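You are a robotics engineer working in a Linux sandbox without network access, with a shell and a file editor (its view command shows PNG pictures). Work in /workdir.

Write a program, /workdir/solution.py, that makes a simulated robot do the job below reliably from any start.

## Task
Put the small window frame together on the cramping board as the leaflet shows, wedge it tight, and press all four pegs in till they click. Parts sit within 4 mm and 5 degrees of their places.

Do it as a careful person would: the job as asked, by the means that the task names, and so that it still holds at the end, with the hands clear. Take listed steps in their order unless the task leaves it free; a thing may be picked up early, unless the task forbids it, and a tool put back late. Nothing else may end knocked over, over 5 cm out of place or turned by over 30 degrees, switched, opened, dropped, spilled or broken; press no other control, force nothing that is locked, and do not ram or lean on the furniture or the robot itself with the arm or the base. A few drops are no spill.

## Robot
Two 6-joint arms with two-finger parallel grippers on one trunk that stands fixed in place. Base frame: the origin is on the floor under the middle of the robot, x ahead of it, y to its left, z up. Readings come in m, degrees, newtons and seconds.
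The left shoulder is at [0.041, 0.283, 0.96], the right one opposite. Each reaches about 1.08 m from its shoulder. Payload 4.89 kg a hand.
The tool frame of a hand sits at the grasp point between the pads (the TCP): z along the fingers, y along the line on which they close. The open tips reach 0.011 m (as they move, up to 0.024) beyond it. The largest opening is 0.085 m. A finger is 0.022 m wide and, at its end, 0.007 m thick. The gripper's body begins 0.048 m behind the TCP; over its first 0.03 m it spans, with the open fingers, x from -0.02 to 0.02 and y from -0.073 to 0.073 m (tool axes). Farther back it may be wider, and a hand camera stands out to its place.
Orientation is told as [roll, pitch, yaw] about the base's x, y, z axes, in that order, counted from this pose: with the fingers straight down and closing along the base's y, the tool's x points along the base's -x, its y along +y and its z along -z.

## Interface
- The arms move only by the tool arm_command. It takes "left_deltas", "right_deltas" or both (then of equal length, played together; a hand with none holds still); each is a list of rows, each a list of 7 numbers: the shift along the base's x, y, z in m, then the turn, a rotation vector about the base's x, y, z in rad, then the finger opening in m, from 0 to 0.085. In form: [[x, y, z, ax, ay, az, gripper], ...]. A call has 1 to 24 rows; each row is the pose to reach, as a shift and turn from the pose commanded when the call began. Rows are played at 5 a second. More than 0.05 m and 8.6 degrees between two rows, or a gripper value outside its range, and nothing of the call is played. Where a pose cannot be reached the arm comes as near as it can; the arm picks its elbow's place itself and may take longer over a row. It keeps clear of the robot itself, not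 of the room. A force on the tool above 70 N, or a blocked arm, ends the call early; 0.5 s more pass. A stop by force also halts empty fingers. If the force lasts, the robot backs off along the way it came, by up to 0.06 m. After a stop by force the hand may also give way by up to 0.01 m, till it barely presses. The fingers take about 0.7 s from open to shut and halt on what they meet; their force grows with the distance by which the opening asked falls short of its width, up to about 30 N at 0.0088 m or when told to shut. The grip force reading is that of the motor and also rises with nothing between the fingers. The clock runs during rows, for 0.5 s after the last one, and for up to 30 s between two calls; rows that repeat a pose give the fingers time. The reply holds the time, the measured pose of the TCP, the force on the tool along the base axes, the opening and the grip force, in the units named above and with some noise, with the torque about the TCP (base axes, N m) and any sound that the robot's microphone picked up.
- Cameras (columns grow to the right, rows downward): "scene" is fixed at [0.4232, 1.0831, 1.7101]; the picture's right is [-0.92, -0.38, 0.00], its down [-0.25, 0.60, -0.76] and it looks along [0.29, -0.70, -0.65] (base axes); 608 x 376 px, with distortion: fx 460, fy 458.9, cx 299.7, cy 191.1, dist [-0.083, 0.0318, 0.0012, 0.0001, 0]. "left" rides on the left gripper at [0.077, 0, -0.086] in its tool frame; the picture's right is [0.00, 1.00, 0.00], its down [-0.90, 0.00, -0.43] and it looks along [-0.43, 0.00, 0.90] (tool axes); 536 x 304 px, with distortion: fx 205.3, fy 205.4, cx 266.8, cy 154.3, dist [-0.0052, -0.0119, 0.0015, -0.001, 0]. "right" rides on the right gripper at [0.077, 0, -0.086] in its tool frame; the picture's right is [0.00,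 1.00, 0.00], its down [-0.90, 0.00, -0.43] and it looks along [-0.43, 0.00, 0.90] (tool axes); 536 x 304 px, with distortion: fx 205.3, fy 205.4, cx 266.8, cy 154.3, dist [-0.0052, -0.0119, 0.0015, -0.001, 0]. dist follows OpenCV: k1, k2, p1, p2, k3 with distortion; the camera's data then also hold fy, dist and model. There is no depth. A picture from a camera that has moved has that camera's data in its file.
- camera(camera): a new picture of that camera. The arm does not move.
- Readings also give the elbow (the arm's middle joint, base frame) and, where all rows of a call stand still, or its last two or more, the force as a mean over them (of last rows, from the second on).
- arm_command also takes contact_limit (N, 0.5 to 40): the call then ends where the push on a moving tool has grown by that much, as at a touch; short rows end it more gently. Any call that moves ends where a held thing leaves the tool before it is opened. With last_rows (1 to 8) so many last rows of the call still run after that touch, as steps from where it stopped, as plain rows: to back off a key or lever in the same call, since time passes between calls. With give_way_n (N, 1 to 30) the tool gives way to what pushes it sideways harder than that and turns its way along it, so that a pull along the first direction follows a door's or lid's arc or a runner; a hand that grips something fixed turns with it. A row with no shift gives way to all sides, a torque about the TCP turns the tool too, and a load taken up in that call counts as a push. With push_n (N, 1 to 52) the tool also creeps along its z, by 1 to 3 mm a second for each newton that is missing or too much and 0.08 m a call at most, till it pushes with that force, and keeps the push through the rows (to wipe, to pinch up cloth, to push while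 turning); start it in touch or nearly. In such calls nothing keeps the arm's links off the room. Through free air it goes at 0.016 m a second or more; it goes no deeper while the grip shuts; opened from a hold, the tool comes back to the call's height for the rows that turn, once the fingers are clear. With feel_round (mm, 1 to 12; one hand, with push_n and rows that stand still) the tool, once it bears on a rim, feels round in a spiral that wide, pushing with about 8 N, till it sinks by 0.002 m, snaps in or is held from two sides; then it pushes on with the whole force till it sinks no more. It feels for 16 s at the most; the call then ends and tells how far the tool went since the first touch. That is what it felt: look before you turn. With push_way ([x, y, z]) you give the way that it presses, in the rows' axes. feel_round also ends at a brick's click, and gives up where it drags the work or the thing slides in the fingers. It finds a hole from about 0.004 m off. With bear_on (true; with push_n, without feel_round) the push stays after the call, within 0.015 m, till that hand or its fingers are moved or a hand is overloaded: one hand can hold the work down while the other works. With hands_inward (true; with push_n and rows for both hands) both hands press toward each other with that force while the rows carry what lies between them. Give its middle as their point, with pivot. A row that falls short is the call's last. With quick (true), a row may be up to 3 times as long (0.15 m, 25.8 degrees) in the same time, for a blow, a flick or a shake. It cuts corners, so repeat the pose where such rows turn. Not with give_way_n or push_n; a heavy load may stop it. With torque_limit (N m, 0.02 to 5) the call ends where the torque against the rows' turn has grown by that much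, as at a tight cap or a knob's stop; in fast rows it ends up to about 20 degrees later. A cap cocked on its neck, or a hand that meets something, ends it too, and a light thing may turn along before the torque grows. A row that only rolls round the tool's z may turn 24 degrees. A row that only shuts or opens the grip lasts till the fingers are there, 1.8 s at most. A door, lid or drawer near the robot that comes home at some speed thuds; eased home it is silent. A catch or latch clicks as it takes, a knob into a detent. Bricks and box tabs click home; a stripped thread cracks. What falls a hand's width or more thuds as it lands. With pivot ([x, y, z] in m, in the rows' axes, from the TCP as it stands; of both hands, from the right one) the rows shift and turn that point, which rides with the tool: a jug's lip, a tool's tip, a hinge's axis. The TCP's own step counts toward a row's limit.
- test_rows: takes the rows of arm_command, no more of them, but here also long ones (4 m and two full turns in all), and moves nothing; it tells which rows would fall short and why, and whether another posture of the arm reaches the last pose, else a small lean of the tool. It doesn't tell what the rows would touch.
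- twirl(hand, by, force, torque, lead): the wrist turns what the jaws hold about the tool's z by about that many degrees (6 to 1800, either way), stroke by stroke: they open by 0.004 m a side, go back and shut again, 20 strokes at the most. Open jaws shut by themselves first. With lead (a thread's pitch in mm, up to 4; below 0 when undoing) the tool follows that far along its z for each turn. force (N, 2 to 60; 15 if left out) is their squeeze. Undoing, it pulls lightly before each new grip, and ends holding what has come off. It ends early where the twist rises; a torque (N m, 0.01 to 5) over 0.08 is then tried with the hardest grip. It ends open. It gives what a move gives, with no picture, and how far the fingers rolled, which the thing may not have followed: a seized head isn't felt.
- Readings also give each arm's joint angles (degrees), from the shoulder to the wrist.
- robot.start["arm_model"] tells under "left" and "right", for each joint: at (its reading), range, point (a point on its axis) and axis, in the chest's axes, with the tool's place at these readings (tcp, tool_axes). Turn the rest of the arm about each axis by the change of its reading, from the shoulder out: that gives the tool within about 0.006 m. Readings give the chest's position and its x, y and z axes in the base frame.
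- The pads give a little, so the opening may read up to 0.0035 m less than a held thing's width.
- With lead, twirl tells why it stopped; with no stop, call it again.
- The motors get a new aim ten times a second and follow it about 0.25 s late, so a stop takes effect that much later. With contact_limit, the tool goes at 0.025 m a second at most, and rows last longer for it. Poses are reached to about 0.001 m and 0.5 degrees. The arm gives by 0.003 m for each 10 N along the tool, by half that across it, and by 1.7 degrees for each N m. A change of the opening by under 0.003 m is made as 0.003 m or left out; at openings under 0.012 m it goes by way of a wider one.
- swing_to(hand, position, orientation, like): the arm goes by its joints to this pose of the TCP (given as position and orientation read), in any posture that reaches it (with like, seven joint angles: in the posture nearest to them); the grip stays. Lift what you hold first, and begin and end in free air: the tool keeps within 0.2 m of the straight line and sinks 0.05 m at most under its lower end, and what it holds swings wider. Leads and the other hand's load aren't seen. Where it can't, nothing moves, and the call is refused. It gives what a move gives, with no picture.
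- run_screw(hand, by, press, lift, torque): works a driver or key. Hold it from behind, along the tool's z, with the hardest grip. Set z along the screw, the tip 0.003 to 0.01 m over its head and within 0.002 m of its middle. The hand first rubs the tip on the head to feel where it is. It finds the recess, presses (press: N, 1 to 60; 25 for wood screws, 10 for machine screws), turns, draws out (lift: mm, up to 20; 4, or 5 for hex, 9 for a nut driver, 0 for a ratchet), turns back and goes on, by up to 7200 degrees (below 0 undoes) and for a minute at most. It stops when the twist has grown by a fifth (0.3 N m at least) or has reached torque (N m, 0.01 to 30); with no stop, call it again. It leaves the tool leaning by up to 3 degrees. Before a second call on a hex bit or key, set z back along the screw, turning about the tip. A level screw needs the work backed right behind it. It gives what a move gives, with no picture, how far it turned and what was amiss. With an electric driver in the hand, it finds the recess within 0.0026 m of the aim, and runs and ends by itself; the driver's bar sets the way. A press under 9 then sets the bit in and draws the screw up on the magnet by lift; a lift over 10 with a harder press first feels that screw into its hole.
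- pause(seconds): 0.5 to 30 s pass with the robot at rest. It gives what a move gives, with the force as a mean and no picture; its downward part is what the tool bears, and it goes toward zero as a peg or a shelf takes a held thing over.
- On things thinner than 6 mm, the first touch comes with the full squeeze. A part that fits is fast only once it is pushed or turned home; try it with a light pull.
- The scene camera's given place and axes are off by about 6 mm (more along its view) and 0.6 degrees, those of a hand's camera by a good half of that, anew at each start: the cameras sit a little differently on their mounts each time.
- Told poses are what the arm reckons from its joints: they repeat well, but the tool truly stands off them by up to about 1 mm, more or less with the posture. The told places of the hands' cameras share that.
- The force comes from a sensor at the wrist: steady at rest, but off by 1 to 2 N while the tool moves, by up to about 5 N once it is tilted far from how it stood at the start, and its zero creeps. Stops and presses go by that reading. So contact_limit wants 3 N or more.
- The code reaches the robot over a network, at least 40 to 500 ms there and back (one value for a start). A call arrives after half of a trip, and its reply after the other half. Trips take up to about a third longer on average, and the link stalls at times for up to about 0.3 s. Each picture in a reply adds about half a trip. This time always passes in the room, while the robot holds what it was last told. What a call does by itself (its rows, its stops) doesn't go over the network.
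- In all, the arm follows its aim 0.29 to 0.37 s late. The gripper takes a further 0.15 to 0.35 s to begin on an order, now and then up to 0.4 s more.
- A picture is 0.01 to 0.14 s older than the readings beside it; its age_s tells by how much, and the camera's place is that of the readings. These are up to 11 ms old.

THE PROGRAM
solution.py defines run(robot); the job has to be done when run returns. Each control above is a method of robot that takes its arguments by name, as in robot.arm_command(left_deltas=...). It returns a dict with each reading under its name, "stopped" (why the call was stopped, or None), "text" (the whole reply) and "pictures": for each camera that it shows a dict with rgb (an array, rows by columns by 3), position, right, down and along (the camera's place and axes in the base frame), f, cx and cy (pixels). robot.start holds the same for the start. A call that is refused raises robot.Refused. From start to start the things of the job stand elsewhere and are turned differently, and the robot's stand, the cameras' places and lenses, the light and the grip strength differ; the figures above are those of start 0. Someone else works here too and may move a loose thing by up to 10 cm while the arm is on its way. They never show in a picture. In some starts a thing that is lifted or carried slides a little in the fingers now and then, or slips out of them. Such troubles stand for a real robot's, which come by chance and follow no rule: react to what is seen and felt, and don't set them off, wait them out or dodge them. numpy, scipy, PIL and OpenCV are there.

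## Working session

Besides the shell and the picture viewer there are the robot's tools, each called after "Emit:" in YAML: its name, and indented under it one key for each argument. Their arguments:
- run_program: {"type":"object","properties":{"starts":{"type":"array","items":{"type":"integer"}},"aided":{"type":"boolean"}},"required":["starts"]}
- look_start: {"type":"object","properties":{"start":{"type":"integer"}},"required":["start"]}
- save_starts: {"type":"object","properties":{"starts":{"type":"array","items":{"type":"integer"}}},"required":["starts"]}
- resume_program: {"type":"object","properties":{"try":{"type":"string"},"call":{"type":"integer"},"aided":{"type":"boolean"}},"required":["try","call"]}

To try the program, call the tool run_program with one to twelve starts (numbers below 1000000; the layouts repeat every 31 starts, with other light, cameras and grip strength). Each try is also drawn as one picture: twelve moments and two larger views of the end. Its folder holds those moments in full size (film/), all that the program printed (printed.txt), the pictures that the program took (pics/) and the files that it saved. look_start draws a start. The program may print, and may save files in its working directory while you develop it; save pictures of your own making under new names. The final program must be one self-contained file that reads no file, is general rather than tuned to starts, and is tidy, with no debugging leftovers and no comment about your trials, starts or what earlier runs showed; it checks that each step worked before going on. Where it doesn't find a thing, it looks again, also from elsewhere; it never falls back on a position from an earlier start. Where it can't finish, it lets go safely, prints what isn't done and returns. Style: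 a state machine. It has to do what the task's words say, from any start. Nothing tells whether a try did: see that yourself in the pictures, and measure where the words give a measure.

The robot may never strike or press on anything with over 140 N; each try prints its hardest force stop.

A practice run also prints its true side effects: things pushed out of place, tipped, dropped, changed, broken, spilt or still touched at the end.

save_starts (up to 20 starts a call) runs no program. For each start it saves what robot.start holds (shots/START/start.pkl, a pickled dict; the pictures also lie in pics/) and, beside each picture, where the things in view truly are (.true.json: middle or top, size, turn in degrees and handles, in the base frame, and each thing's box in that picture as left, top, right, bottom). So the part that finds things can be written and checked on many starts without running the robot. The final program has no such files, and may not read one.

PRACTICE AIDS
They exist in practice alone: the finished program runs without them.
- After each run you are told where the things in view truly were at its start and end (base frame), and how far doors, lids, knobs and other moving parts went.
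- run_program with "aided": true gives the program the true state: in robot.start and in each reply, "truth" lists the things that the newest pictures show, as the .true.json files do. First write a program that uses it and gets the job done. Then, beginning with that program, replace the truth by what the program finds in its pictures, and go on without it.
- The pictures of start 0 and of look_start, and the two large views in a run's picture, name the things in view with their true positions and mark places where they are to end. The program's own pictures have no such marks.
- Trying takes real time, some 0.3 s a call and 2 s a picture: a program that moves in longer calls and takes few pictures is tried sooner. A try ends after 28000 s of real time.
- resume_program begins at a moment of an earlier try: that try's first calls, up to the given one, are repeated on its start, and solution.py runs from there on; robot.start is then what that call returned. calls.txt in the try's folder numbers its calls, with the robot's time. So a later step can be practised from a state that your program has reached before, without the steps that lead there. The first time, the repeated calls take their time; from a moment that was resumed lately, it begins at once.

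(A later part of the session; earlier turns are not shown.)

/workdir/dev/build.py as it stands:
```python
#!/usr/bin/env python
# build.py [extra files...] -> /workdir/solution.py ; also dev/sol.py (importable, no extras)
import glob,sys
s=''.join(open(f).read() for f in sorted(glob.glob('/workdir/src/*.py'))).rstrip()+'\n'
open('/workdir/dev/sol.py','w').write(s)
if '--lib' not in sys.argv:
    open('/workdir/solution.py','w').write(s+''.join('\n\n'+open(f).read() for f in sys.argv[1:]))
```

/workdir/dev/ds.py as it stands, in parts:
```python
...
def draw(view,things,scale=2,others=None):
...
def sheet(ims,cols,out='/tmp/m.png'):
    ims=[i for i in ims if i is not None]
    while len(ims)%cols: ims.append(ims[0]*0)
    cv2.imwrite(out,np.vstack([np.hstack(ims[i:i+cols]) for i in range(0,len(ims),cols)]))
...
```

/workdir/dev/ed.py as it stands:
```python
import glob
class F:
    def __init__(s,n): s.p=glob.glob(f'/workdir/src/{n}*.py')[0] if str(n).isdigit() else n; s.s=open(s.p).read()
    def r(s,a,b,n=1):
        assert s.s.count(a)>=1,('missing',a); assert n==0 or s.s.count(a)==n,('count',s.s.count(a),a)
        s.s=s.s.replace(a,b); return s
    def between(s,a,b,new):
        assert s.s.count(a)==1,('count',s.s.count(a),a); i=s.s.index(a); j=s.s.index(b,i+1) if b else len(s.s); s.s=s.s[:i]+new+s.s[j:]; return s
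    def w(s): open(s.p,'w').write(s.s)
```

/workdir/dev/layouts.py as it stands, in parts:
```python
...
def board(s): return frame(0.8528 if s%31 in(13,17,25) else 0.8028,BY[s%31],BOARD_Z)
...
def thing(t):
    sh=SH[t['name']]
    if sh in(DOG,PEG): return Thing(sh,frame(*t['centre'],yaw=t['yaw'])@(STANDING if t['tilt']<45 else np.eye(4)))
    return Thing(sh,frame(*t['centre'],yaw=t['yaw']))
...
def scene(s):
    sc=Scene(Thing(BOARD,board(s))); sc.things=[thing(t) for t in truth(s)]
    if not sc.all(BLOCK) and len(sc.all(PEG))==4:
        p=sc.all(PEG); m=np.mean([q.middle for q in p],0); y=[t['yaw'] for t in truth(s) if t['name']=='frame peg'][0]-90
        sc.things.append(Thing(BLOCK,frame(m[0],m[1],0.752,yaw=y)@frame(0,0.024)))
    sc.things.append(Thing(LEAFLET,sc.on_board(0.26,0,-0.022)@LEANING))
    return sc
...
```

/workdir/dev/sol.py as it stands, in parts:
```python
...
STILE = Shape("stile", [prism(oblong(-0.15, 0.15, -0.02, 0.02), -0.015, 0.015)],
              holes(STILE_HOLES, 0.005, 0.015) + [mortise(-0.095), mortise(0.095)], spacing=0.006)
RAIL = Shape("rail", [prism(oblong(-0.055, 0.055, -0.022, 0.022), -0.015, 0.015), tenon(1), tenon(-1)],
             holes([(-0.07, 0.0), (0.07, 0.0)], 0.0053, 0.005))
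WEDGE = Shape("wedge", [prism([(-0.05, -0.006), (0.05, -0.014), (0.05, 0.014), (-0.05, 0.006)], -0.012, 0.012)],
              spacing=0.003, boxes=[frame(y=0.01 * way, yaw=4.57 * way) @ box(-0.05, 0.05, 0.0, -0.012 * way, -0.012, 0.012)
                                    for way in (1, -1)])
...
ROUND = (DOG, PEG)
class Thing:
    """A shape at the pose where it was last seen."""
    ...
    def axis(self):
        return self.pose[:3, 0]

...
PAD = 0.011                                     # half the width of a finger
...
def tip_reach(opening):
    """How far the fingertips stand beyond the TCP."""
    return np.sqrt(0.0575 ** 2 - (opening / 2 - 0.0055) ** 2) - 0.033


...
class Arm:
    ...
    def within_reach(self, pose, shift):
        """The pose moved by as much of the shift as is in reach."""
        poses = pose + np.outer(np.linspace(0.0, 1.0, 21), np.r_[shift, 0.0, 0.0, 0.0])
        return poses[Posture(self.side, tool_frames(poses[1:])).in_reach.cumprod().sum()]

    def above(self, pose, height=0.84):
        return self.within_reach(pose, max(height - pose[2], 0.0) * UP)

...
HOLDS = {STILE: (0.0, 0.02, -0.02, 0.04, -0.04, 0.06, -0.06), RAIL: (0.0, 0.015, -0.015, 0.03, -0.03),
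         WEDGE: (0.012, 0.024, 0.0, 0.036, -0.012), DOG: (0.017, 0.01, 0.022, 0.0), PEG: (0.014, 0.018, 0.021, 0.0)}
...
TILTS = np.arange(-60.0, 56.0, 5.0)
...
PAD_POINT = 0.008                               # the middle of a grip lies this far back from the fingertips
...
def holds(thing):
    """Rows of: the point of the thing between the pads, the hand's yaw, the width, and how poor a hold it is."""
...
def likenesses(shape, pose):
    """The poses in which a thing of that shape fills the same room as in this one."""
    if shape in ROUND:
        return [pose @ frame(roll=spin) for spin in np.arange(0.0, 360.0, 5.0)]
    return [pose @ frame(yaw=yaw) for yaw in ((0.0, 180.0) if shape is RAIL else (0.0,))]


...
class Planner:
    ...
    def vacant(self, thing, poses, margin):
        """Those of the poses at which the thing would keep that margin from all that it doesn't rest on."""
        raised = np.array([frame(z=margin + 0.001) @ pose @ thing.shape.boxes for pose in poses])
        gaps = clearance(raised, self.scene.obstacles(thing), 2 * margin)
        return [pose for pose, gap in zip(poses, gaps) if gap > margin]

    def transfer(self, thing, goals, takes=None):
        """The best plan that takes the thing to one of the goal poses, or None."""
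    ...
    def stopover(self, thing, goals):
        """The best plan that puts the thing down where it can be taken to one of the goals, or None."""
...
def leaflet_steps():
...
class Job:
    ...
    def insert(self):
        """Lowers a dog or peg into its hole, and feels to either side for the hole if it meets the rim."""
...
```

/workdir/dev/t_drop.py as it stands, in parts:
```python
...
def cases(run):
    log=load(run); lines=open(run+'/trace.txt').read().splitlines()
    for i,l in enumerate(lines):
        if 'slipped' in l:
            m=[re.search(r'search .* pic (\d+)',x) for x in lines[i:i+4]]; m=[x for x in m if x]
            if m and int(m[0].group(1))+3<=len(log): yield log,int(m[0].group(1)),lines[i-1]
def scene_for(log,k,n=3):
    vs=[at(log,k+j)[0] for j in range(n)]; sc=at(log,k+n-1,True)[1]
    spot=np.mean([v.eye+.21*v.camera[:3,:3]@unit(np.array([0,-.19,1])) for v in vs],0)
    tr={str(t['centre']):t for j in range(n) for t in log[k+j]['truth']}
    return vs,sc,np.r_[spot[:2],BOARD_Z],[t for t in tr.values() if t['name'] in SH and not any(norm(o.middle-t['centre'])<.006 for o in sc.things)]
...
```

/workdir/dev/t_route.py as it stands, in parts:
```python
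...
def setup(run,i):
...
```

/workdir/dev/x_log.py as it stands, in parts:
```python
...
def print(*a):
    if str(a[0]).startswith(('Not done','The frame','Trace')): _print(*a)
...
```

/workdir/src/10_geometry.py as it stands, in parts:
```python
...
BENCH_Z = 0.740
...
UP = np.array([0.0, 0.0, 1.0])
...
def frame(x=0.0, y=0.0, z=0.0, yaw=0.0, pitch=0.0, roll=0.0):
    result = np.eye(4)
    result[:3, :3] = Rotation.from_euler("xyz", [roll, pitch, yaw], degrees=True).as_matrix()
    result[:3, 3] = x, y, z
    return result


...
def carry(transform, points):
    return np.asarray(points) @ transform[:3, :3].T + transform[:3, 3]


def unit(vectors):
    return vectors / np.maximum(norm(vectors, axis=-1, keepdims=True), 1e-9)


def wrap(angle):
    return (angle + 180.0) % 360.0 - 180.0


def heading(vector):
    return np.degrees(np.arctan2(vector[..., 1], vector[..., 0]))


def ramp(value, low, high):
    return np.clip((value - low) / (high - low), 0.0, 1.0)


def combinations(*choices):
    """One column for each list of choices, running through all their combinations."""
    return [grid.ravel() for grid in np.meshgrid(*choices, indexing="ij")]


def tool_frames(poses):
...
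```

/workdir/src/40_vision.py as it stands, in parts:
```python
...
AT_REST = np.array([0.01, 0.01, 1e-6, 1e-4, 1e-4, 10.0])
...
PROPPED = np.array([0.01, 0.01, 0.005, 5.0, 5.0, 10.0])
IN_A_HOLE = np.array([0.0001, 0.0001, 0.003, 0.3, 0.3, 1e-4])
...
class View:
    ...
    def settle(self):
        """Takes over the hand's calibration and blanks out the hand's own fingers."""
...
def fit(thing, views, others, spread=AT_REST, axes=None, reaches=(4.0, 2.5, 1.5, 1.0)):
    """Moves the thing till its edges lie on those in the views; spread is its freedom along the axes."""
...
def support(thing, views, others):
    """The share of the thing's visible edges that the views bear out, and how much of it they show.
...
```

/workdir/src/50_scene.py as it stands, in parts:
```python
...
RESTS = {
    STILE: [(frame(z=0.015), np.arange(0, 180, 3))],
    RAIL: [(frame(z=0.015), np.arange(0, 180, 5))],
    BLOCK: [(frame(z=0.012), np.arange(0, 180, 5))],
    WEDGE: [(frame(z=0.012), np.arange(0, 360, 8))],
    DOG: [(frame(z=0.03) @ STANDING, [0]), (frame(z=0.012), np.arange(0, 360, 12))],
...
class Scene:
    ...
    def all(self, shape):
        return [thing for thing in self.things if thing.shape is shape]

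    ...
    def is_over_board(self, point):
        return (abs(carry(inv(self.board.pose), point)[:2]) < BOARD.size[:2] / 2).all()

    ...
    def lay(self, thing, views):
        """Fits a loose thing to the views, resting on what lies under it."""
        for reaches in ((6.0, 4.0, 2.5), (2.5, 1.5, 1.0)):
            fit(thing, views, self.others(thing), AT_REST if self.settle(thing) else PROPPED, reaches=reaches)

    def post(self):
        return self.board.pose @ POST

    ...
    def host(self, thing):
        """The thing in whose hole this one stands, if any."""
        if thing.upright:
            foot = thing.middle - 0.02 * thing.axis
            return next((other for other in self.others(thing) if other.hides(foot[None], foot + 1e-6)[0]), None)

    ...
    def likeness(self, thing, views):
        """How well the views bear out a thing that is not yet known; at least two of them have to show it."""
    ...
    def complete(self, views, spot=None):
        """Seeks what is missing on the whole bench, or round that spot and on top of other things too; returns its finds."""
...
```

```bash
cd /workdir && python - <<'EOF'
import sys; sys.path.insert(0,'dev')
from ed import F
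F(50).between('    def lay(self, thing, views):','    def post(self):','''    def lay(self, thing, views):
        """Fits a loose thing to the views, level or propped up as the things under it allow."""
        others = self.others(thing)
        fit(thing, views, others, AT_REST if self.settle(thing) else PROPPED, reaches=(6.0, 4.0, 2.5))
        seen = thing.pose
        if self.settle(thing):
            fit(thing, views, others, AT_REST, reaches=(2.5, 1.5, 1.0))
        else:
            thing.pose = seen
            fit(thing, views, others, PROPPED)

''').r("points[:, :2] *= 1.0 - 0.006 / np.ptp(points[:, :2], axis=0) * [1.0, 1.0]","points[:, :2] *= 1.0 - 0.006 / np.ptp(points[:, :2], axis=0)").r('''# The range of each shape's redness''','''# How a part that has fallen may lie besides: on its side.
ON_SIDE = {STILE: [(frame(z=0.02, roll=roll), np.arange(0, 180, 3)) for roll in (90.0, -90.0)],
           RAIL: [(frame(z=0.022, roll=90.0), np.arange(0, 180, 5))],
           WEDGE: [(frame(z=0.01, pitch=-4.57, roll=90.0), np.arange(0, 360, 8))]}
# The range of each shape's redness''').r('''        for (rest, yaws), floor in itertools.product(RESTS[shape], levels):
''','''        rests = RESTS[shape] + ON_SIDE.get(shape, []) * (len(levels) > 1)
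        for (rest, yaws), floor in itertools.product(rests, levels):
''').w()
F(20).r('''    @property
    def boxes(self):
        return self.pose @ self.shape.boxes
''','''    @property
    def on_side(self):
        return self.shape not in ROUND and abs(self.pose[2, 1]) > abs(self.pose[2, 2])

    @property
    def boxes(self):
        return self.pose @ self.shape.boxes
''').w()
F(70).between('def holds(thing):','def likenesses(','''def holds(thing):
    """Rows of: the point between the pads, the way they close, the thing's width and depth there, and a cost."""
    shape, rows = thing.shape, []
    length, across, deep = shape.size
    if shape in ROUND:
        turns = np.arange(0.0, 360.0, 15.0 if thing.upright else 180.0)
        ways = [frame(yaw=heading(thing.axis) + turn)[:3, 1] for turn in turns]
    else:
        ways = [sign * thing.pose[:3, 2 if thing.on_side else 1] for sign in (1.0, -1.0)]
    for rank, along in enumerate(HOLDS[shape]):
        sizes = 0.02 + 0.16 * (along + PAD) if shape is WEDGE else across, deep
        rows += [(*thing.middle + along * thing.axis, *way, *sizes[::-1 if thing.on_side else 1], 0.3 * rank) for way in ways]
    if shape in ROUND and abs(thing.axis[2]) < 0.1:
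        rows += [(*thing.middle + aside * ways[0], *np.cross(way, UP), length, deep, 1.0 + 150.0 * abs(aside))
                 for aside in (0.0, 0.004, -0.004, 0.007, -0.007) for way in ways]
    return np.array(rows)


def grips(thing, floor):
    """Tool poses that take the thing, the width between the pads at each, and how poor a grip it is."""
    rows, rounded = holds(thing), thing.shape in ROUND
    extras = [0.0] if thing.upright else [0.0, 0.004] if rounded else [0.0, 0.005, 0.01, 0.014, 0.017]
    row, tilt, extra = combinations(np.arange(len(rows)), TILTS, extras)
    point, way, (width, deep, cost) = rows[row, :3], rows[row, 3:6], rows[row, 6:].T
    to_tip = PAD_POINT * np.cos(np.radians(tilt))
    to_corner = to_tip + PAD * abs(np.sin(np.radians(tilt)))
    rise = np.maximum(0.0, floor + (0.002 if rounded else 0.005) + to_corner - point[:, 2]) + extra
    poses = np.c_[point + rise[:, None] * unit(UP - way[:, 2:] * way), wrap(heading(way) - 90.0), tilt,
                  np.degrees(np.arcsin(way[:, 2]))]
    poses[:, :3] -= tool_frames(poses)[:, :3, 2] * (tip_reach(width) - PAD_POINT)[:, None]
    if rounded:
        bite = to_corner - rise
        cost, keep = cost + 100.0 * extra, bite > 0.0025
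    else:
        bite = deep / 2 - rise + to_tip
        cost, keep = cost + 3.0 * ramp(bite, 0.018, 0.005) ** 2, bite > 0.0055
    return poses[keep], width[keep], cost[keep]


''').w()
F(60).r('''        return self.within_reach(pose, max(height - pose[2], 0.0) * UP)
''','''        """The pose raised to that height as far as is in reach, square to the line on which the fingers close."""
        way = frame(yaw=pose[3], roll=pose[5])[:3, 2]
        return self.within_reach(pose, max(height - pose[2], 0.0) * way)
''').w()
F(80).r('''        return angle < 28.0 and (offset''','''        is_level = self.shape in ROUND or abs(thing.pose[2, 2]) > 0.998
        return is_level and angle < 28.0 and (offset''').r('''            fit(thing, views, scene.others(), IN_A_HOLE if scene.host(thing) else AT_REST)
''','''            if not scene.host(thing):
                scene.lay(thing, views)
''').w()
F('/workdir/dev/t_drop.py').r("np.arccos(abs(t.pose[2,2 if t.shape not in ROUND else 0]))","np.arccos(min(1,abs(t.pose[2,2 if t.shape not in ROUND else 0])))").w()
EOF
python dev/build.py dev/x_log.py dev/x_drop.py; cat dev/mock.py | head -30
export OMP_NUM_THREADS=1; (python dev/t_drop.py runs/017_start{0,10,11,12,8} > /tmp/a.txt 2>&1 & python dev/t_drop.py runs/017_start{14,15,16,4} > /tmp/b.txt 2>&1; wait; cat /tmp/a.txt /tmp/b.txt)
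```

```text
# kinematic stand-in for the robot: checks row limits, no physics
from layouts import *
class Mock:
    def __init__(s,n):
        s.start=pickle.load(open(f'/workdir/shots/{n}/start.pkl','rb')); s.st=dict(s.start); s.t=0; s.calls=0
        s.T={h:frame(*s.st[h+'_position'],*s.st[h+'_orientation'][::-1])@np.diag([-1,1,-1,1.]) for h in('left','right')}; s.w={'left':.085,'right':.085}; s.trace=[]; s.lens={h:inv(s.T[h])@camera_frame(s.start['pictures'][h]) for h in s.T}
    def rep(s):
        r=dict(s.st); r['text']=''; r['time']=s.t; r['stopped']=None
        for h,T in s.T.items():
            r[h+'_position']=T[:3,3].tolist(); r[h+'_orientation']=Rotation.from_matrix(T[:3,:3]@FINGERS_DOWN).as_euler('xyz',degrees=True).tolist(); r[h+'_width']=s.w[h]
        return r
    def arm_command(s,**k):
        for h in('left','right'):
            if h+'_deltas' in k:
                d=np.array(k[h+'_deltas']); assert 1<=len(d)<=24; e=np.diff(np.vstack([np.zeros(7),d]),axis=0)
                assert norm(e[:,:3],axis=1).max()<0.05 and np.degrees(norm(e[:,3:6],axis=1)).max()<8.6,e
                T=s.T[h].copy(); T[:3,3]+=d[-1,:3]; T[:3,:3]=Rotation.from_rotvec(d[-1,3:6]).as_matrix()@T[:3,:3]; s.T[h]=T; s.w[h]=d[-1,6]; s.t+=0.2*len(d)+0.8; s.calls+=1
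        return s.rep()
    def camera(s,camera): 
        s.trace.append((camera,tool_poses(s.T[camera]))); p=dict(s.start['pictures'][camera]); C=s.T[camera]@s.lens[camera]
        p['position']=C[:3,3]; p['right'],p['down'],p['along']=C[:3,:3].T; return {'pictures':{camera:p}}
/017_start0 41 ['stile'] 20s true [('frame stile', [0.767, 0.229, 0.773], -124.0, 8)] FOUND [('stile', [0.767, 0.228, 0.773], -124, 8, 1.0)]
017_start10 27 ['rail'] 7s true [('frame rail', [0.755, -0.117, 0.777], -3.0, 0)] FOUND [('rail', [0.756, -0.117, 0.777], 177, 0, 0.93)]
017_start11 27 ['rail'] 8s true [('frame rail', [0.765, 0.089, 0.777], -4.0, 0)] FOUND [('rail', [0.765, 0.09, 0.777], 176, 0, 0.94)]
017_start12 19 ['stile'] 20s true [('frame stile', [0.807, -0.042, 0.777], 114.0, 0)] FOUND [('stile', [0.806, -0.042, 0.777], 114, 0, 0.95)]
/017_start8 48 ['dog'] 7s true [('round dog', [0.981, -0.233, 0.752], -159.0, 90)] FOUND [('dog', [0.983, -0.233, 0.752], 110, 90, 0.98)]
017_start14 19 ['stile'] 20s true [('frame stile', [0.832, 0.259, 0.794], 133.0, 7)] FOUND [('stile', [0.833, 0.26, 0.794], 133, 13, 0.87)]
017_start15 34 ['rail'] 8s true [('frame rail', [0.735, -0.201, 0.755], 19.0, 0)] FOUND [('rail', [0.734, -0.201, 0.755], 19, 0, 0.96)]
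017_start16 48 ['dog'] 8s true [('round dog', [0.75, 0.044, 0.804], -179.0, 90)] FOUND [('dog', [0.75, 0.044, 0.804], 90, 90, 0.89)]
/017_start4 27 ['rail'] 7s true [('frame rail', [0.719, -0.231, 0.755], -20.0, 0)] FOUND [('rail', [0.718, -0.23, 0.755], 161, 0, 0.98)]
```

```bash
cd /workdir && cat > /tmp/t.py <<'EOF'
import sys; sys.path.insert(0,'/workdir/dev')
from t_drop import *
for log,k,line in cases('runs/017_start14'):
    vs,sc,spot,lost=scene_for(log,k); new=sc.complete(vs,spot); th=new[0]
    print(np.round(Rotation.from_matrix(th.pose[:3,:3]).as_euler('xyz',degrees=True),1), [np.round(support(th,[v],sc.others(th)),2) for v in vs])
    t2=Thing(th.shape,th.pose); sc.things.remove(th); sc.settle(t2); print(np.round(Rotation.from_matrix(t2.pose[:3,:3]).as_euler('xyz',degrees=True),1),t2.middle)
    for i in range(3):
        fit(th,vs,sc.others(),PROPPED); print(np.round(Rotation.from_matrix(th.pose[:3,:3]).as_euler('xyz',degrees=True),1),np.round(th.middle,4),sc.likeness(th,vs))
    sheet([draw(v,[th],1,sc.others()) for v in vs],2)
EOF
python /tmp/t.py
```

```text
[-11.7   4.8 132.5] [array([0.61, 0.56]), array([0.96, 0.77]), array([0.96, 0.88])]
[-11.2   3.1 132.6] [0.83346042 0.25995255 0.79268019]
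[-11.7   4.8 132.6] [0.8335 0.26   0.7945] 0.8704097392219133
[-11.7   4.8 132.6] [0.8335 0.2599 0.7945] 0.8698109310513704
[-11.7   4.8 132.6] [0.8335 0.2599 0.7945] 0.8704929116538959
```

View /tmp/m.png

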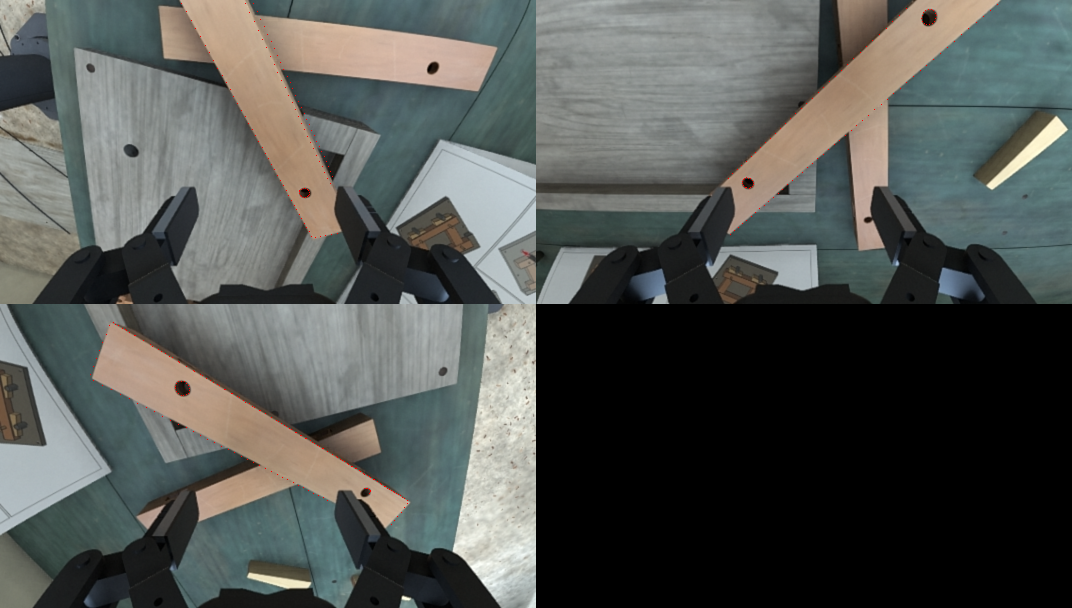

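```bash
cd /workdir && python - <<'EOF'
import sys; sys.path.insert(0,'dev')
from ed import F
F(50).between('    def is_over_board(self, point):','    def floor(','''    def is_in_the_way(self, thing):
        """Whether the thing lies on the board or on another part."""
        return not self.host(thing) and self.floor(carry(thing.pose, thing.shape.points), thing).max() > BENCH_Z

''').w()
F(80).r("scene.is_over_board(thing.middle)] or free","scene.is_in_the_way(thing)] or free").w()
EOF
python dev/build.py dev/x_log.py dev/x_drop.py; cat > /tmp/t.py <<'EOF'
import sys; sys.path.insert(0,'/workdir/dev')
from t_route import *
import t_drop
np.set_printoptions(suppress=True,linewidth=200)
for run in ('017_start14','017_start0','017_start16','017_start8'):
  for log,k,line in t_drop.cases('runs/'+run):
    vs,sc,spot,lost=t_drop.scene_for(log,k); th=sc.complete(vs,spot)[0]
    _,v,_,arms,me,pl=setup(run,k+2); pl.scene=sc
    st=leaflet_steps()[{'017_start14':0,'017_start0':3}.get(run,4)]
    places = pl.vacant(th, [sc.board.pose @ lane for lane in st.lanes], 0.002) if st.lanes else [sc.board.pose@st.place]
    goals=[pose for place in places for pose in likenesses(st.shape, place)]
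    p=pl.transfer(th,goals) or pl.stopover(th,goals)
    print(run,[(t.shape.name,bool(sc.is_in_the_way(t))) for t in sc.all(th.shape)],p and (p.arm.name,round(p.cost,1),np.round(p.start,3),np.round(p.end,3),np.round(p.arm.above(p.start),3)))
EOF
python /tmp/t.py
```

```text
017_start14 [('stile', False), ('stile', True)] ('left', np.float64(0.1), array([  0.83 ,   0.258,   0.814, -46.453,   5.   ,  11.63 ]), array([  0.802,   0.051,   0.797, -90.245,   0.067,  -0.   ]), array([  0.826,   0.254,   0.839, -46.453,   5.   ,  11.63 ]))
017_start0 [('stile', True), ('stile', True)] ('left', np.float64(0.3), array([ 0.766,  0.229,  0.788, 56.808,  0.   , -4.22 ]), array([ 0.702,  0.017,  0.792, 89.897,  6.5  ,  0.   ]), array([ 0.763,  0.231,  0.84 , 56.808,  0.   , -4.22 ]))
017_start16 [('dog', False), ('dog', True)] ('left', np.float64(5.1), array([  0.75 ,   0.072,   0.823,  90.303, -45.   ,   0.   ]), array([  0.688,   0.062,   0.8  , -20.139,  45.   ,  -0.   ]), array([  0.75 ,   0.072,   0.84 ,  90.303, -45.   ,   0.   ]))
017_start8 [('dog', False), ('dog', False)] ('right', np.float64(5.3), array([ 0.98 , -0.234,  0.763, 19.88 , 15.   ,  0.   ]), array([  0.704,  -0.34 ,   0.764, -45.041,  -0.   ,   0.   ]), array([ 0.98 , -0.234,  0.84 , 19.88 , 15.   ,  0.   ]))
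```

Emit:
run_program:
  starts: [0,4,8,10,11,12,14,15,16,17]
  aided: true

```text
start 0: the program ran to its end; ended at 1125 s after 341 calls; force stops 0; side effects: none; picture: runs/018_start0/film.png
truly, at the start (base frame, m): frame stile middle [0.801, 0.255, 0.755], turned 166.0 degrees; frame rail middle [0.723, -0.202, 0.755], turned -178.0 degrees; cramp wedge middle [0.73, 0.524, 0.752], turned -32.0 degrees; frame stile middle [0.797, 0.356, 0.755], turned -179.0 degrees; frame rail middle [0.728, -0.336, 0.755], turned 47.0 degrees; cramp wedge middle [0.875, 0.472, 0.752], turned 18.0 degrees; round dog middle [1.006, -0.205, 0.77], turned 105.0 degrees; round dog middle [0.94, -0.216, 0.77], turned -174.0 degrees; frame peg middle [0.881, -0.275, 0.773], turned -13.0 degrees; frame peg middle [0.871, -0.318, 0.773], turned -13.0 degrees; frame peg middle [0.861, -0.361, 0.773], turned -13.0 degrees; frame peg middle [0.851, -0.404, 0.773], turned -13.0 degrees
truly, at the end (base frame, m): frame stile middle [0.88, 0.031, 0.777], turned 101.0 degrees; frame rail middle [0.723, -0.202, 0.755], turned -178.0 degrees; cramp wedge middle [0.73, 0.524, 0.752], turned -32.0 degrees; frame stile middle [0.797, 0.356, 0.755], turned -179.0 degrees; frame rail middle [0.728, -0.336, 0.755], turned 47.0 degrees; cramp wedge middle [0.875, 0.472, 0.752], turned 18.0 degrees; round dog middle [1.006, -0.205, 0.77], turned 105.0 degrees; round dog middle [0.94, -0.216, 0.77], turned -174.0 degrees; frame peg middle [0.881, -0.275, 0.773], turned -13.0 degrees; frame peg middle [0.871, -0.318, 0.773], turned -13.0 degrees; frame peg middle [0.861, -0.361, 0.773], turned -13.0 degrees; frame peg middle [0.851, -0.404, 0.773], turned -13.0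 degrees; power switch middle [0.394, -0.67, 0.875], turned to 90.0 degrees (shut 0.0, open 90.0); planer plug middle [0.433, -0.61, 0.62], turned -90.0 degrees
truly, parts that move: power switch turns from 0 (shut) to 90 (open) degrees: 90 at the start, 90 to 90 on the way, 90 at the end
Not done: far stile, left rail, right rail, near stile, left dog, right dog, left wedge, right wedge, far left peg, far right peg, near left peg, near right peg

start 4: the program ran to its end; ended at 1643 s after 653 calls; force stops 0; side effects: none; picture: runs/018_start4/film.png
truly, at the start (base frame, m): frame stile middle [0.77, 0.301, 0.755], turned 19.0 degrees; frame rail middle [0.717, -0.231, 0.755], turned -13.0 degrees; cramp wedge middle [0.794, 0.443, 0.752], turned -2.0 degrees; frame stile middle [0.787, 0.58, 0.755], turned -4.0 degrees; frame rail middle [0.769, -0.404, 0.755], turned -104.0 degrees; cramp wedge middle [1.091, 0.359, 0.752], turned 125.0 degrees; round dog middle [0.978, -0.093, 0.77], turned -96.0 degrees; round dog middle [1.056, -0.347, 0.77], turned -132.0 degrees; frame peg middle [0.879, -0.212, 0.773], turned -3.0 degrees; frame peg middle [0.877, -0.256, 0.773], turned -3.0 degrees; frame peg middle [0.875, -0.3, 0.773], turned -3.0 degrees; frame peg middle [0.873, -0.344, 0.773], turned -3.0 degrees; power switch middle [0.394, -0.67, 0.875], turned to 90.0 degrees (shut 0.0, open 90.0); baluster middle [0.738, 0.73, 0.829], turned -90.0 degrees
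truly, at the end (base frame, m): frame stile middle [0.908, 0.02, 0.777], turned 90.0 degrees; frame rail middle [0.833, 0.115, 0.777], turned 0.0 degrees; cramp wedge middle [0.728, 0.108, 0.774], turned -95.0 degrees; frame stile middle [0.758, 0.021, 0.777], turned -90.0 degrees; frame rail middle [0.833, -0.075, 0.777], turned 180.0 degrees; cramp wedge middle [0.728, -0.062, 0.774], turned -95.0 degrees; round dog middle [0.705, 0.105, 0.772], turned -72.0 degrees; round dog middle [0.705, -0.065, 0.772], turned -93.0 degrees; frame peg middle [0.763, 0.116, 0.791], turned 2.0 degrees; frame peg middle [0.903, -0.075, 0.791], turned -6.0 degrees; frame peg middle [0.903, 0.115, 0.791], turned 26.0 degrees; power switch middle [0.394, -0.67, 0.875], turned to 90.0 degrees (shut 0.0, open 90.0); planer plug middle [0.433, -0.61, 0.62], turned -90.0 degrees
truly, parts that move: power switch turns from 0 (shut) to 90 (open) degrees: 90 at the start, 90 to 90 on the way, 90 at the end
The frame is together, wedged and pegged.

start 8: the program ran to its end; ended at 3647 s after 1072 calls; force stops 0; side effects: none; picture: runs/018_start8/film.png
truly, at the start (base frame, m): frame stile middle [0.784, 0.259, 0.755], turned -170.0 degrees; frame rail middle [0.701, -0.212, 0.755], turned 14.0 degrees; cramp wedge middle [0.694, 0.472, 0.752], turned -27.0 degrees; frame stile middle [0.876, 0.367, 0.755], turned 178.0 degrees; frame rail middle [0.697, -0.37, 0.755], turned 72.0 degrees; cramp wedge middle [0.846, 0.498, 0.752], turned 130.0 degrees; round dog middle [1.006, -0.298, 0.77], turned -84.0 degrees; round dog middle [1.051, -0.411, 0.77], turned -38.0 degrees; frame peg middle [0.842, -0.223, 0.773], turned 14.0 degrees; frame peg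 middle [0.853, -0.266, 0.773], turned 14.0 degrees; frame peg middle [0.864, -0.308, 0.773], turned 14.0 degrees; frame peg middle [0.875, -0.351, 0.773], turned 14.0 degrees
truly, at the end (base frame, m): frame stile middle [0.758, 0.021, 0.777], turned -90.0 degrees; frame rail middle [0.833, 0.116, 0.777], turned 0.0 degrees; cramp wedge middle [0.728, 0.108, 0.774], turned -95.0 degrees; frame stile middle [0.908, 0.02, 0.777], turned 90.0 degrees; frame rail middle [0.833, -0.074, 0.777], turned 0.0 degrees; cramp wedge middle [0.728, -0.062, 0.774], turned -95.0 degrees; round dog middle [0.705, -0.065, 0.772], turned 80.0 degrees; round dog middle [0.705, 0.105, 0.772], turned -22.0 degrees; frame peg middle [0.682, -0.245, 0.745], turned -100.0 degrees; frame peg middle [0.763, 0.116, 0.791], turned 41.0 degrees; frame peg middle [0.903, 0.115, 0.791], turned 53.0 degrees; power switch middle [0.394, -0.67, 0.875], turned to 90.0 degrees (shut 0.0, open 90.0); planer plug middle [0.433, -0.61, 0.62], turned -90.0 degrees
truly, parts that move: power switch turns from 0 (shut) to 90 (open) degrees: 90 at the start, 90 to 90 on the way, 90 at the end
Not done: near right peg

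start 10: the program ran to its end; ended at 873 s after 357 calls; force stops 0; side effects: frame dog on the floor; picture: runs/018_start10/film.png
truly, at the start (base frame, m): frame stile middle [0.763, 0.218, 0.755], turned -17.0 degrees; frame rail middle [0.733, -0.285, 0.755], turned -4.0 degrees; cramp wedge middle [0.702, 0.433, 0.752], turned 30.0 degrees; frame stile middle [0.914, 0.338, 0.755], turned -3.0 degrees; frame rail middle [0.758, -0.42, 0.755], turned -150.0 degrees; cramp wedge middle [0.966, 0.456, 0.752], turned -37.0 degrees; round dog middle [0.826, -0.223, 0.77], turned -64.0 degrees; round dog middle [1.095, -0.352, 0.77], turned 12.0 degrees; frame peg middle [0.893, -0.311, 0.773], turned 6.0 degrees; frame peg middle [0.898, -0.355, 0.773], turned 6.0 degrees; frame peg middle [0.903, -0.399, 0.773], turned 6.0 degrees; frame peg middle [0.907, -0.442, 0.773], turned 6.0 degrees; peg block middle [0.924, -0.374, 0.752], turned -84.0 degrees
truly, at the end (base frame, m): frame stile middle [0.758, -0.03, 0.777], turned -90.0 degrees; frame rail middle [0.833, 0.065, 0.777], turned 0.0 degrees; cramp wedge middle [0.702, 0.433, 0.752], turned 30.0 degrees; frame stile middle [0.908, -0.03, 0.777], turned 90.0 degrees; frame rail middle [0.833, -0.125, 0.777], turned 180.0 degrees; cramp wedge middle [0.966, 0.456, 0.752], turned -37.0 degrees; round dog middle [0.335, 0.058, 0.012], turned -169.0 degrees; round dog middle [0.836, -0.127, 0.804], turned 79.0 degrees; baluster middle [0.738, 0.68, 0.829], turned -90.0 degrees; planer plug middle [0.433, -0.66, 0.62], turned -90.0 degrees
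Not done: left dog, right dog, left wedge, right wedge, far left peg, far right peg, near left peg, near right peg

start 11: the program ran to its end; ended at 4597 s after 750 calls; force stops 0; side effects: none; picture: runs/018_start11/film.png
truly, at the start (base frame, m): frame stile middle [0.783, 0.302, 0.755], turned -167.0 degrees; frame rail middle [0.726, -0.173, 0.755], turned -16.0 degrees; cramp wedge middle [0.753, 0.606, 0.752], turned -143.0 degrees; frame stile middle [0.885, 0.453, 0.755], turned 3.0 degrees; frame rail middle [0.715, -0.286, 0.755], turned -12.0 degrees; cramp wedge middle [0.882, 0.558, 0.752], turned -43.0 degrees; round dog middle [0.972, -0.057, 0.77], turned 83.0 degrees; round dog middle [0.95, -0.36, 0.77], turned 70.0 degrees; frame peg middle [0.917, -0.144, 0.773], turned -5.0 degrees; frame peg middle [0.913, -0.188, 0.773], turned -5.0 degrees; frame peg middle [0.91, -0.231, 0.773], turned -5.0 degrees; frame peg middle [0.906, -0.275, 0.773], turned -5.0 degrees; baluster middle [0.738, 0.78, 0.829], turned -90.0 degrees; drilled block middle [0.738, 0.78, 0.752], turned -90.0 degrees
truly, at the end (base frame, m): frame stile middle [0.908, 0.07, 0.777], turned 90.0 degrees; frame rail middle [0.833, -0.025, 0.777], turned 0.0 degrees; cramp wedge middle [0.753, 0.606, 0.752], turned -143.0 degrees; frame stile middle [0.758, 0.07, 0.777], turned -90.0 degrees; frame rail middle [0.833, 0.165, 0.777], turned 0.0 degrees; cramp wedge middle [0.882, 0.558, 0.752], turned -43.0 degrees; round dog middle [0.705, 0.155, 0.772], turned 107.0 degrees; round dog middle [0.705, -0.015, 0.772], turned -149.0 degrees; frame peg middle [0.917, -0.144, 0.773], turned -5.0 degrees; frame peg middle [0.913, -0.188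, 0.773], turned -5.0 degrees; frame peg middle [0.91, -0.231, 0.773], turned -5.0 degrees; frame peg middle [0.906, -0.275, 0.773], turned -5.0 degrees; power switch middle [0.394, -0.62, 0.875], turned to 90.0 degrees (shut 0.0, open 90.0); planer plug middle [0.433, -0.56, 0.62], turned -90.0 degrees
truly, parts that move: power switch turns from 0 (shut) to 90 (open) degrees: 90 at the start, 90 to 90 on the way, 90 at the end
Not done: far stile, right dog, left wedge, right wedge, far left peg, far right peg, near left peg, near right peg

start 12: the program ran to its end; ended at 1415 s after 552 calls; force stops 0; side effects: none; picture: runs/018_start12/film.png
truly, at the start (base frame, m): frame stile middle [0.847, 0.148, 0.755], turned 169.0 degrees; frame rail middle [0.75, -0.347, 0.755], turned -2.0 degrees; cramp wedge middle [0.658, 0.333, 0.752], turned -104.0 degrees; frame stile middle [0.781, 0.238, 0.755], turned -178.0 degrees; frame rail middle [0.776, -0.499, 0.755], turned 56.0 degrees; cramp wedge middle [0.768, 0.36, 0.752], turned -115.0 degrees; round dog middle [0.977, -0.297, 0.77], turned 82.0 degrees; round dog middle [1.002, -0.449, 0.77], turned -163.0 degrees; frame peg middle [0.884, -0.301, 0.773], turned 1.0 degrees; frame peg middle [0.885, -0.345, 0.773], turned 1.0 degrees; frame peg middle [0.886, -0.389, 0.773], turned 1.0 degrees; frame peg middle [0.887, -0.433, 0.773], turned 1.0 degrees
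truly, at the end (base frame, m): frame stile middle [0.908, -0.08, 0.777], turned 90.0 degrees; frame rail middle [0.833, 0.015, 0.777], turned 0.0 degrees; cramp wedge middle [0.728, 0.007, 0.774], turned -95.0 degrees; frame stile middle [0.758, -0.08, 0.777], turned -90.0 degrees; frame rail middle [0.833, -0.175, 0.777], turned 0.0 degrees; cramp wedge middle [0.728, -0.163, 0.774], turned -95.0 degrees; round dog middle [0.705, 0.005, 0.772], turned 180.0 degrees; round dog middle [0.705, -0.165, 0.772], turned -138.0 degrees; frame peg middle [0.796, -0.024, 0.782], turned -90.0 degrees; frame peg middle [0.895, -0.255, 0.787], turned 27.0 degrees; frame peg middle [0.903, 0.015, 0.791], turned 33.0 degrees; baluster middle [0.738, 0.63, 0.829], turned -90.0 degrees; drilled block middle [0.738, 0.63, 0.752], turned -90.0 degrees
truly, parts that move: power switch turns from 0 (shut) to 90 (open) degrees: 90 at the start, 90 to 90 on the way, 90 at the end
Not done: near left peg, near right peg

start 14: the program ran to its end; ended at 2464 s after 773 calls; force stops 0; side effects: none; picture: runs/018_start14/film.png
truly, at the start (base frame, m): frame stile middle [0.883, 0.308, 0.755], turned -170.0 degrees; frame rail middle [0.748, -0.153, 0.755], turned -1.0 degrees; cramp wedge middle [0.728, 0.565, 0.752], turned 156.0 degrees; frame stile middle [0.874, 0.404, 0.755], turned -178.0 degrees; frame rail middle [0.777, -0.32, 0.755], turned -123.0 degrees; cramp wedge middle [0.89, 0.491, 0.752], turned 147.0 degrees; round dog middle [0.663, -0.347, 0.77], turned -29.0 degrees; round dog middle [1.092, -0.227, 0.77], turned 104.0 degrees; frame peg middle [0.886, -0.184, 0.773], turned -2.0 degrees; frame peg middle [0.885, -0.228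, 0.773], turned -2.0 degrees; frame peg middle [0.883, -0.272, 0.773], turned -2.0 degrees; frame peg middle [0.881, -0.316, 0.773], turned -2.0 degrees; peg block middle [0.908, -0.251, 0.752], turned -92.0 degrees
truly, at the end (base frame, m): frame stile middle [0.758, 0.071, 0.777], turned -90.0 degrees; frame rail middle [0.833, -0.024, 0.777], turned 0.0 degrees; cramp wedge middle [0.728, -0.012, 0.774], turned -95.0 degrees; frame stile middle [0.908, 0.07, 0.777], turned 90.0 degrees; frame rail middle [0.833, 0.166, 0.777], turned 180.0 degrees; cramp wedge middle [0.728, 0.157, 0.774], turned -95.0 degrees; round dog middle [0.705, -0.015, 0.772], turned 122.0 degrees; round dog middle [0.705, 0.155, 0.772], turned 115.0 degrees; frame peg middle [0.91, -0.008, 0.797], turned -36.0 degrees; power switch middle [0.394, -0.62, 0.875], turned to 90.0 degrees (shut 0.0, open 90.0); planer plug middle [0.433, -0.56, 0.62], turned -90.0 degrees
truly, parts that move: power switch turns from 0 (shut) to 90 (open) degrees: 90 at the start, 90 to 90 on the way, 90 at the end
Not done: far right peg, near left peg, near right peg

start 15: the program ran to its end; ended at 2809 s after 519 calls; force stops 0; side effects: frame dog on the floor; picture: runs/018_start15/film.png
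truly, at the start (base frame, m): frame stile middle [0.914, 0.254, 0.755], turned -177.0 degrees; frame rail middle [0.74, -0.199, 0.755], turned 7.0 degrees; cramp wedge middle [0.68, 0.229, 0.752], turned 163.0 degrees; frame stile middle [0.773, 0.469, 0.755], turned -68.0 degrees; frame rail middle [0.814, -0.344, 0.755], turned 91.0 degrees; cramp wedge middle [0.932, 0.374, 0.752], turned 120.0 degrees; round dog middle [0.917, -0.448, 0.77], turned -98.0 degrees; round dog middle [1.038, -0.317, 0.77], turned 63.0 degrees; frame peg middle [0.889, -0.224, 0.773], turned 0.0 degrees; frame peg middle [0.889, -0.268, 0.773], turned 0.0 degrees; frame peg middle [0.889, -0.312, 0.773], turned 0.0 degrees; frame peg middle [0.889, -0.356, 0.773], turned 0.0 degrees; peg block middle [0.913, -0.29, 0.752], turned -90.0 degrees
truly, at the end (base frame, m): frame stile middle [0.908, 0.02, 0.777], turned 90.0 degrees; frame rail middle [0.833, -0.075, 0.777], turned 0.0 degrees; cramp wedge middle [0.68, 0.229, 0.752], turned 163.0 degrees; frame stile middle [0.758, 0.02, 0.777], turned -90.0 degrees; frame rail middle [0.833, 0.115, 0.777], turned 180.0 degrees; cramp wedge middle [0.932, 0.374, 0.752], turned 120.0 degrees; round dog middle [0.96, -0.887, 0.012], turned -155.0 degrees; round dog middle [1.038, -0.317, 0.77], turned 63.0 degrees; frame peg middle [0.888, -0.221, 0.773], turned 3.0 degrees; frame peg middle [0.889, -0.265, 0.773], turned 1.0 degrees; frame peg middle [0.89, -0.309, 0.773], turned 1.0 degrees; frame peg middle [0.892, -0.351, 0.773], turned 4.0 degrees; power switch middle [0.394, -0.67, 0.875], turned to 90.0 degrees (shut 0.0, open 90.0); planer plug middle [0.433, -0.61, 0.62], turned -90.0 degrees
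truly, parts that move: power switch turns from 0 (shut) to 90 (open) degrees: 90 at the start, 90 to 90 on the way, 90 at the end
Not done: left dog, right dog, left wedge, right wedge, far left peg, far right peg, near left peg, near right peg

start 16: the program ran to its end; ended at 2575 s after 564 calls; force stops 0; side effects: frame dog on the floor; picture: runs/018_start16/film.png
truly, at the start (base frame, m): frame stile middle [0.846, 0.211, 0.755], turned 171.0 degrees; frame rail middle [0.712, -0.233, 0.755], turned 0.0 degrees; cramp wedge middle [0.827, 0.471, 0.752], turned -57.0 degrees; frame stile middle [0.82, 0.316, 0.755], turned 176.0 degrees; frame rail middle [0.804, -0.494, 0.755], turned -11.0 degrees; cramp wedge middle [1.019, 0.398, 0.752], turned 27.0 degrees; round dog middle [0.986, -0.367, 0.77], turned -164.0 degrees; round dog middle [0.98, -0.288, 0.752], turned -81.0 degrees; frame peg middle [0.846, -0.267, 0.773], turned 10.0 degrees; frame peg middle [0.853, -0.31, 0.773], turned 10.0 degrees; frame peg middle [0.861, -0.353, 0.773], turned 10.0 degrees; frame peg middle [0.868, -0.397, 0.773], turned 10.0 degrees; peg block middle [0.881, -0.328, 0.752], turned -80.0 degrees
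truly, at the end (base frame, m): frame stile middle [0.908, -0.03, 0.777], turned 90.0 degrees; frame rail middle [0.833, -0.124, 0.777], turned 0.0 degrees; cramp wedge middle [0.827, 0.471, 0.752], turned -57.0 degrees; frame stile middle [0.758, -0.03, 0.777], turned -90.0 degrees; frame rail middle [0.833, 0.065, 0.777], turned 0.0 degrees; cramp wedge middle [1.019, 0.398, 0.752], turned 27.0 degrees; round dog middle [0.98, -0.288, 0.752], turned -81.0 degrees; frame peg middle [0.846, -0.267, 0.773], turned 10.0 degrees; power switch middle [0.394, -0.72, 0.875], turned to 90.0 degrees (shut 0.0, open 90.0); planer plug middle [0.433, -0.66, 0.62], turned -90.0 degrees
truly, parts that move: power switch turns from 0 (shut) to 90 (open) degrees: 90 at the start, 90 to 90 on the way, 90 at the end
Not done: left dog, right dog, left wedge, right wedge, far left peg, far right peg, near left peg, near right peg

start 17: the program ran to its end; ended at 2391 s after 772 calls; force stops 0; side effects: frame dog on the floor; picture: runs/018_start17/film.png
truly, at the start (base frame, m): frame stile middle [0.862, 0.256, 0.755], turned -7.0 degrees; frame rail middle [0.797, -0.225, 0.755], turned 1.0 degrees; cramp wedge middle [0.962, 0.508, 0.752], turned 85.0 degrees; frame stile middle [0.912, 0.382, 0.755], turned 179.0 degrees; frame rail middle [0.777, -0.35, 0.755], turned -22.0 degrees; cramp wedge middle [0.837, 0.516, 0.752], turned 36.0 degrees; round dog middle [0.965, -0.428, 0.77], turned 117.0 degrees; round dog middle [1.045, -0.41, 0.77], turned -101.0 degrees; frame peg middle [0.932, -0.212, 0.773], turned 0.0 degrees; frame peg middle [0.932, -0.256, 0.773], turned 0.0 degrees; frame peg middle [0.932, -0.3, 0.773], turned 0.0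 degrees; frame peg middle [0.933, -0.344, 0.773], turned 0.0 degrees; power switch middle [0.444, -0.67, 0.875], turned to 90.0 degrees (shut 0.0, open 90.0); planer plug middle [0.483, -0.61, 0.62], turned -90.0 degrees
truly, at the end (base frame, m): frame stile middle [0.808, 0.02, 0.777], turned -90.0 degrees; frame rail middle [0.883, 0.115, 0.777], turned 0.0 degrees; cramp wedge middle [0.962, 0.508, 0.752], turned 85.0 degrees; frame stile middle [0.958, 0.02, 0.777], turned 90.0 degrees; frame rail middle [0.883, -0.075, 0.777], turned 0.0 degrees; cramp wedge middle [0.837, 0.516, 0.752], turned 36.0 degrees; round dog middle [0.542, 0.029, 0.012], turned -174.0 degrees; round dog middle [1.045, -0.41, 0.77], turned -101.0 degrees; frame peg middle [0.932, -0.212, 0.773], turned 0.0 degrees; frame peg middle [0.933, -0.344, 0.773], turned 0.0 degrees; power switch middle [0.444, -0.67, 0.875], turned to 90.0 degrees (shut 0.0, open 90.0); planer plug middle [0.483, -0.61, 0.62], turned -90.0 degrees
truly, parts that move: power switch turns from 0 (shut) to 90 (open) degrees: 90 at the start, 90 to 90 on the way, 90 at the end
Not done: left dog, right dog, left wedge, right wedge, far left peg, far right peg, near left peg, near right peg
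```

```bash
cd /workdir
for r in runs/018_*; do echo == ${r#*start}; grep -E "DROP|left the tool" $r/trace.txt | cut -c1-170 | sed 's/^\[\([0-9]*\) [0-9]*s\] */\1 /'; done
```

```text
== 0
== 10
90 DROP rail [-0.046, -0.066, 0.036] bottom 0.783 -> [([-0.045, -0.079, 0.015], 14.0, 0)]
179 DROP stile [-0.04, 0.247, 0.054] bottom 0.801 -> [([-0.039, 0.254, -0.007], -17.0, 0)]
236 DROP dog [-0.089, 0.067, 0.08] bottom 0.812 -> [([-0.469, 0.087, -0.75], -169.0, 90)]
269 DROP dog [0.076, -0.095, 0.08] bottom 0.812 -> [([-0.469, 0.088, -0.75], -169.0, 90), ([0.084, -0.103, 0.061], 24.0, 7)]
== 11
118 DROP rail [-0.031, 0.052, 0.036] bottom 0.782 -> [([-0.031, 0.047, 0.015], -5.0, 0)]
207 DROP stile [-0.102, 0.0, 0.046] bottom 0.791 -> [([-0.093, 0.015, 0.015], -87.0, 0)]
247 DROP dog [0.023, -0.167, 0.067] bottom 0.799 -> [([0.039, -0.246, -0.01], -172.0, 90)]
== 12
49 DROP stile [0.006, 0.019, 0.037] bottom 0.783 -> [([0.014, 0.034, 0.015], 107.0, 0)]
214 DROP dog [-0.011, -0.011, 0.08] bottom 0.812 -> [([-0.008, -0.012, 0.03], 101.0, 0)]
243 DROP dog [-0.077, 0.063, 0.082] bottom 0.814 -> [([-0.062, 0.048, 0.06], 113.0, 20)]
400 DROP peg [0.095, -0.154, 0.076] bottom 0.812 -> [([0.093, -0.176, 0.025], 27.0, 0)]
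433 DROP peg [0.1, -0.096, 0.069] bottom 0.806 -> [([0.093, -0.176, 0.025], 27.0, 0), ([0.101, -0.096, 0.03], 15.0, 0)]
469 DROP peg [-0.023, 0.054, 0.076] bottom 0.813 -> [([-0.005, 0.056, 0.02], -90.0, 46), ([0.093, -0.176, 0.025], 27.0, 0)]
== 14
190 DROP dog [-0.135, -0.361, 0.03] bottom 0.762 -> [([-0.138, -0.403, 0.008], -32.0, 0)]
240 DROP dog [-0.01, -0.315, 0.032] bottom 0.764 -> [([0.028, -0.307, -0.01], -117.0, 90)]
283 DROP dog [0.012, -0.311, 0.035] bottom 0.785 -> [([-0.056, -0.448, -0.01], 56.0, 90)]
385 DROP wedge [-0.079, 0.254, 0.024] bottom 0.774 -> [([-0.081, 0.278, -0.01], -169.0, 0)]
473 DROP peg [0.1, -0.094, 0.069] bottom 0.806 -> [([0.107, -0.08, 0.035], -36.0, 90)]
== 15
123 DROP rail [-0.052, -0.185, 0.034] bottom 0.781 -> [([-0.069, -0.221, -0.007], 3.0, 0)]
146 DROP rail [-0.025, -0.095, 0.033] bottom 0.779 -> [([-0.028, -0.103, 0.015], -4.0, 0)]
219 DROP dog [0.095, -0.417, 0.082] bottom 0.814 -> [([0.159, -0.906, -0.75], -155.0, 90)]
== 16
192 DROP dog [-0.049, 0.011, 0.08] bottom 0.812 -> [([-0.054, 0.036, 0.042], -158.0, 90), ([0.177, -0.259, -0.01], -81.0, 90)]
249 DROP dog [-0.077, 0.048, 0.07] bottom 0.814 -> [([0.262, 0.148, -0.75], -97.0, 90)]
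== 17
49 DROP stile [0.011, 0.059, 0.043] bottom 0.79 -> [([0.012, 0.073, 0.019], 113.0, 12)]
132 DROP rail [-0.046, -0.129, 0.036] bottom 0.783 -> [([-0.046, -0.135, 0.015], -5.0, 0)]
155 DROP rail [-0.035, -0.019, 0.035] bottom 0.781 -> [([-0.036, -0.023, 0.015], -3.0, 0)]
279 DROP dog [0.062, -0.323, 0.085] bottom 0.817 -> [([0.07, -0.349, 0.032], 122.0, 0)]
440 DROP dog [-0.075, 0.025, 0.079] bottom 0.811 -> [([-0.311, 0.009, -0.75], -174.0, 90)]
== 4
110 DROP rail [-0.099, -0.245, 0.026] bottom 0.773 -> [([-0.103, -0.272, -0.007], -16.0, 0)]
253 DROP dog [0.139, -0.277, 0.066] bottom 0.798 -> [([0.199, -0.197, -0.01], -140.0, 90)]
276 DROP dog [0.177, -0.209, 0.056] bottom 0.806 -> [([0.218, -0.222, -0.01], -136.0, 90)]
299 DROP dog [0.004, -0.316, 0.044] bottom 0.794 -> [([-0.005, -0.333, -0.01], -6.0, 90)]
385 DROP wedge [0.228, 0.32, 0.06] bottom 0.809 -> [([0.239, 0.328, -0.01], 94.0, 0)]
== 8
200 DROP dog [0.061, -0.128, 0.08] bottom 0.812 -> [([-0.062, -0.217, -0.01], -62.0, 90)]
275 DROP dog [-0.104, -0.226, 0.037] bottom 0.775 -> [([-0.101, -0.217, -0.01], 132.0, 90)]
429 DROP peg [0.059, -0.135, 0.074] bottom 0.811 -> [([0.067, -0.146, 0.005], -28.0, 90)]
```

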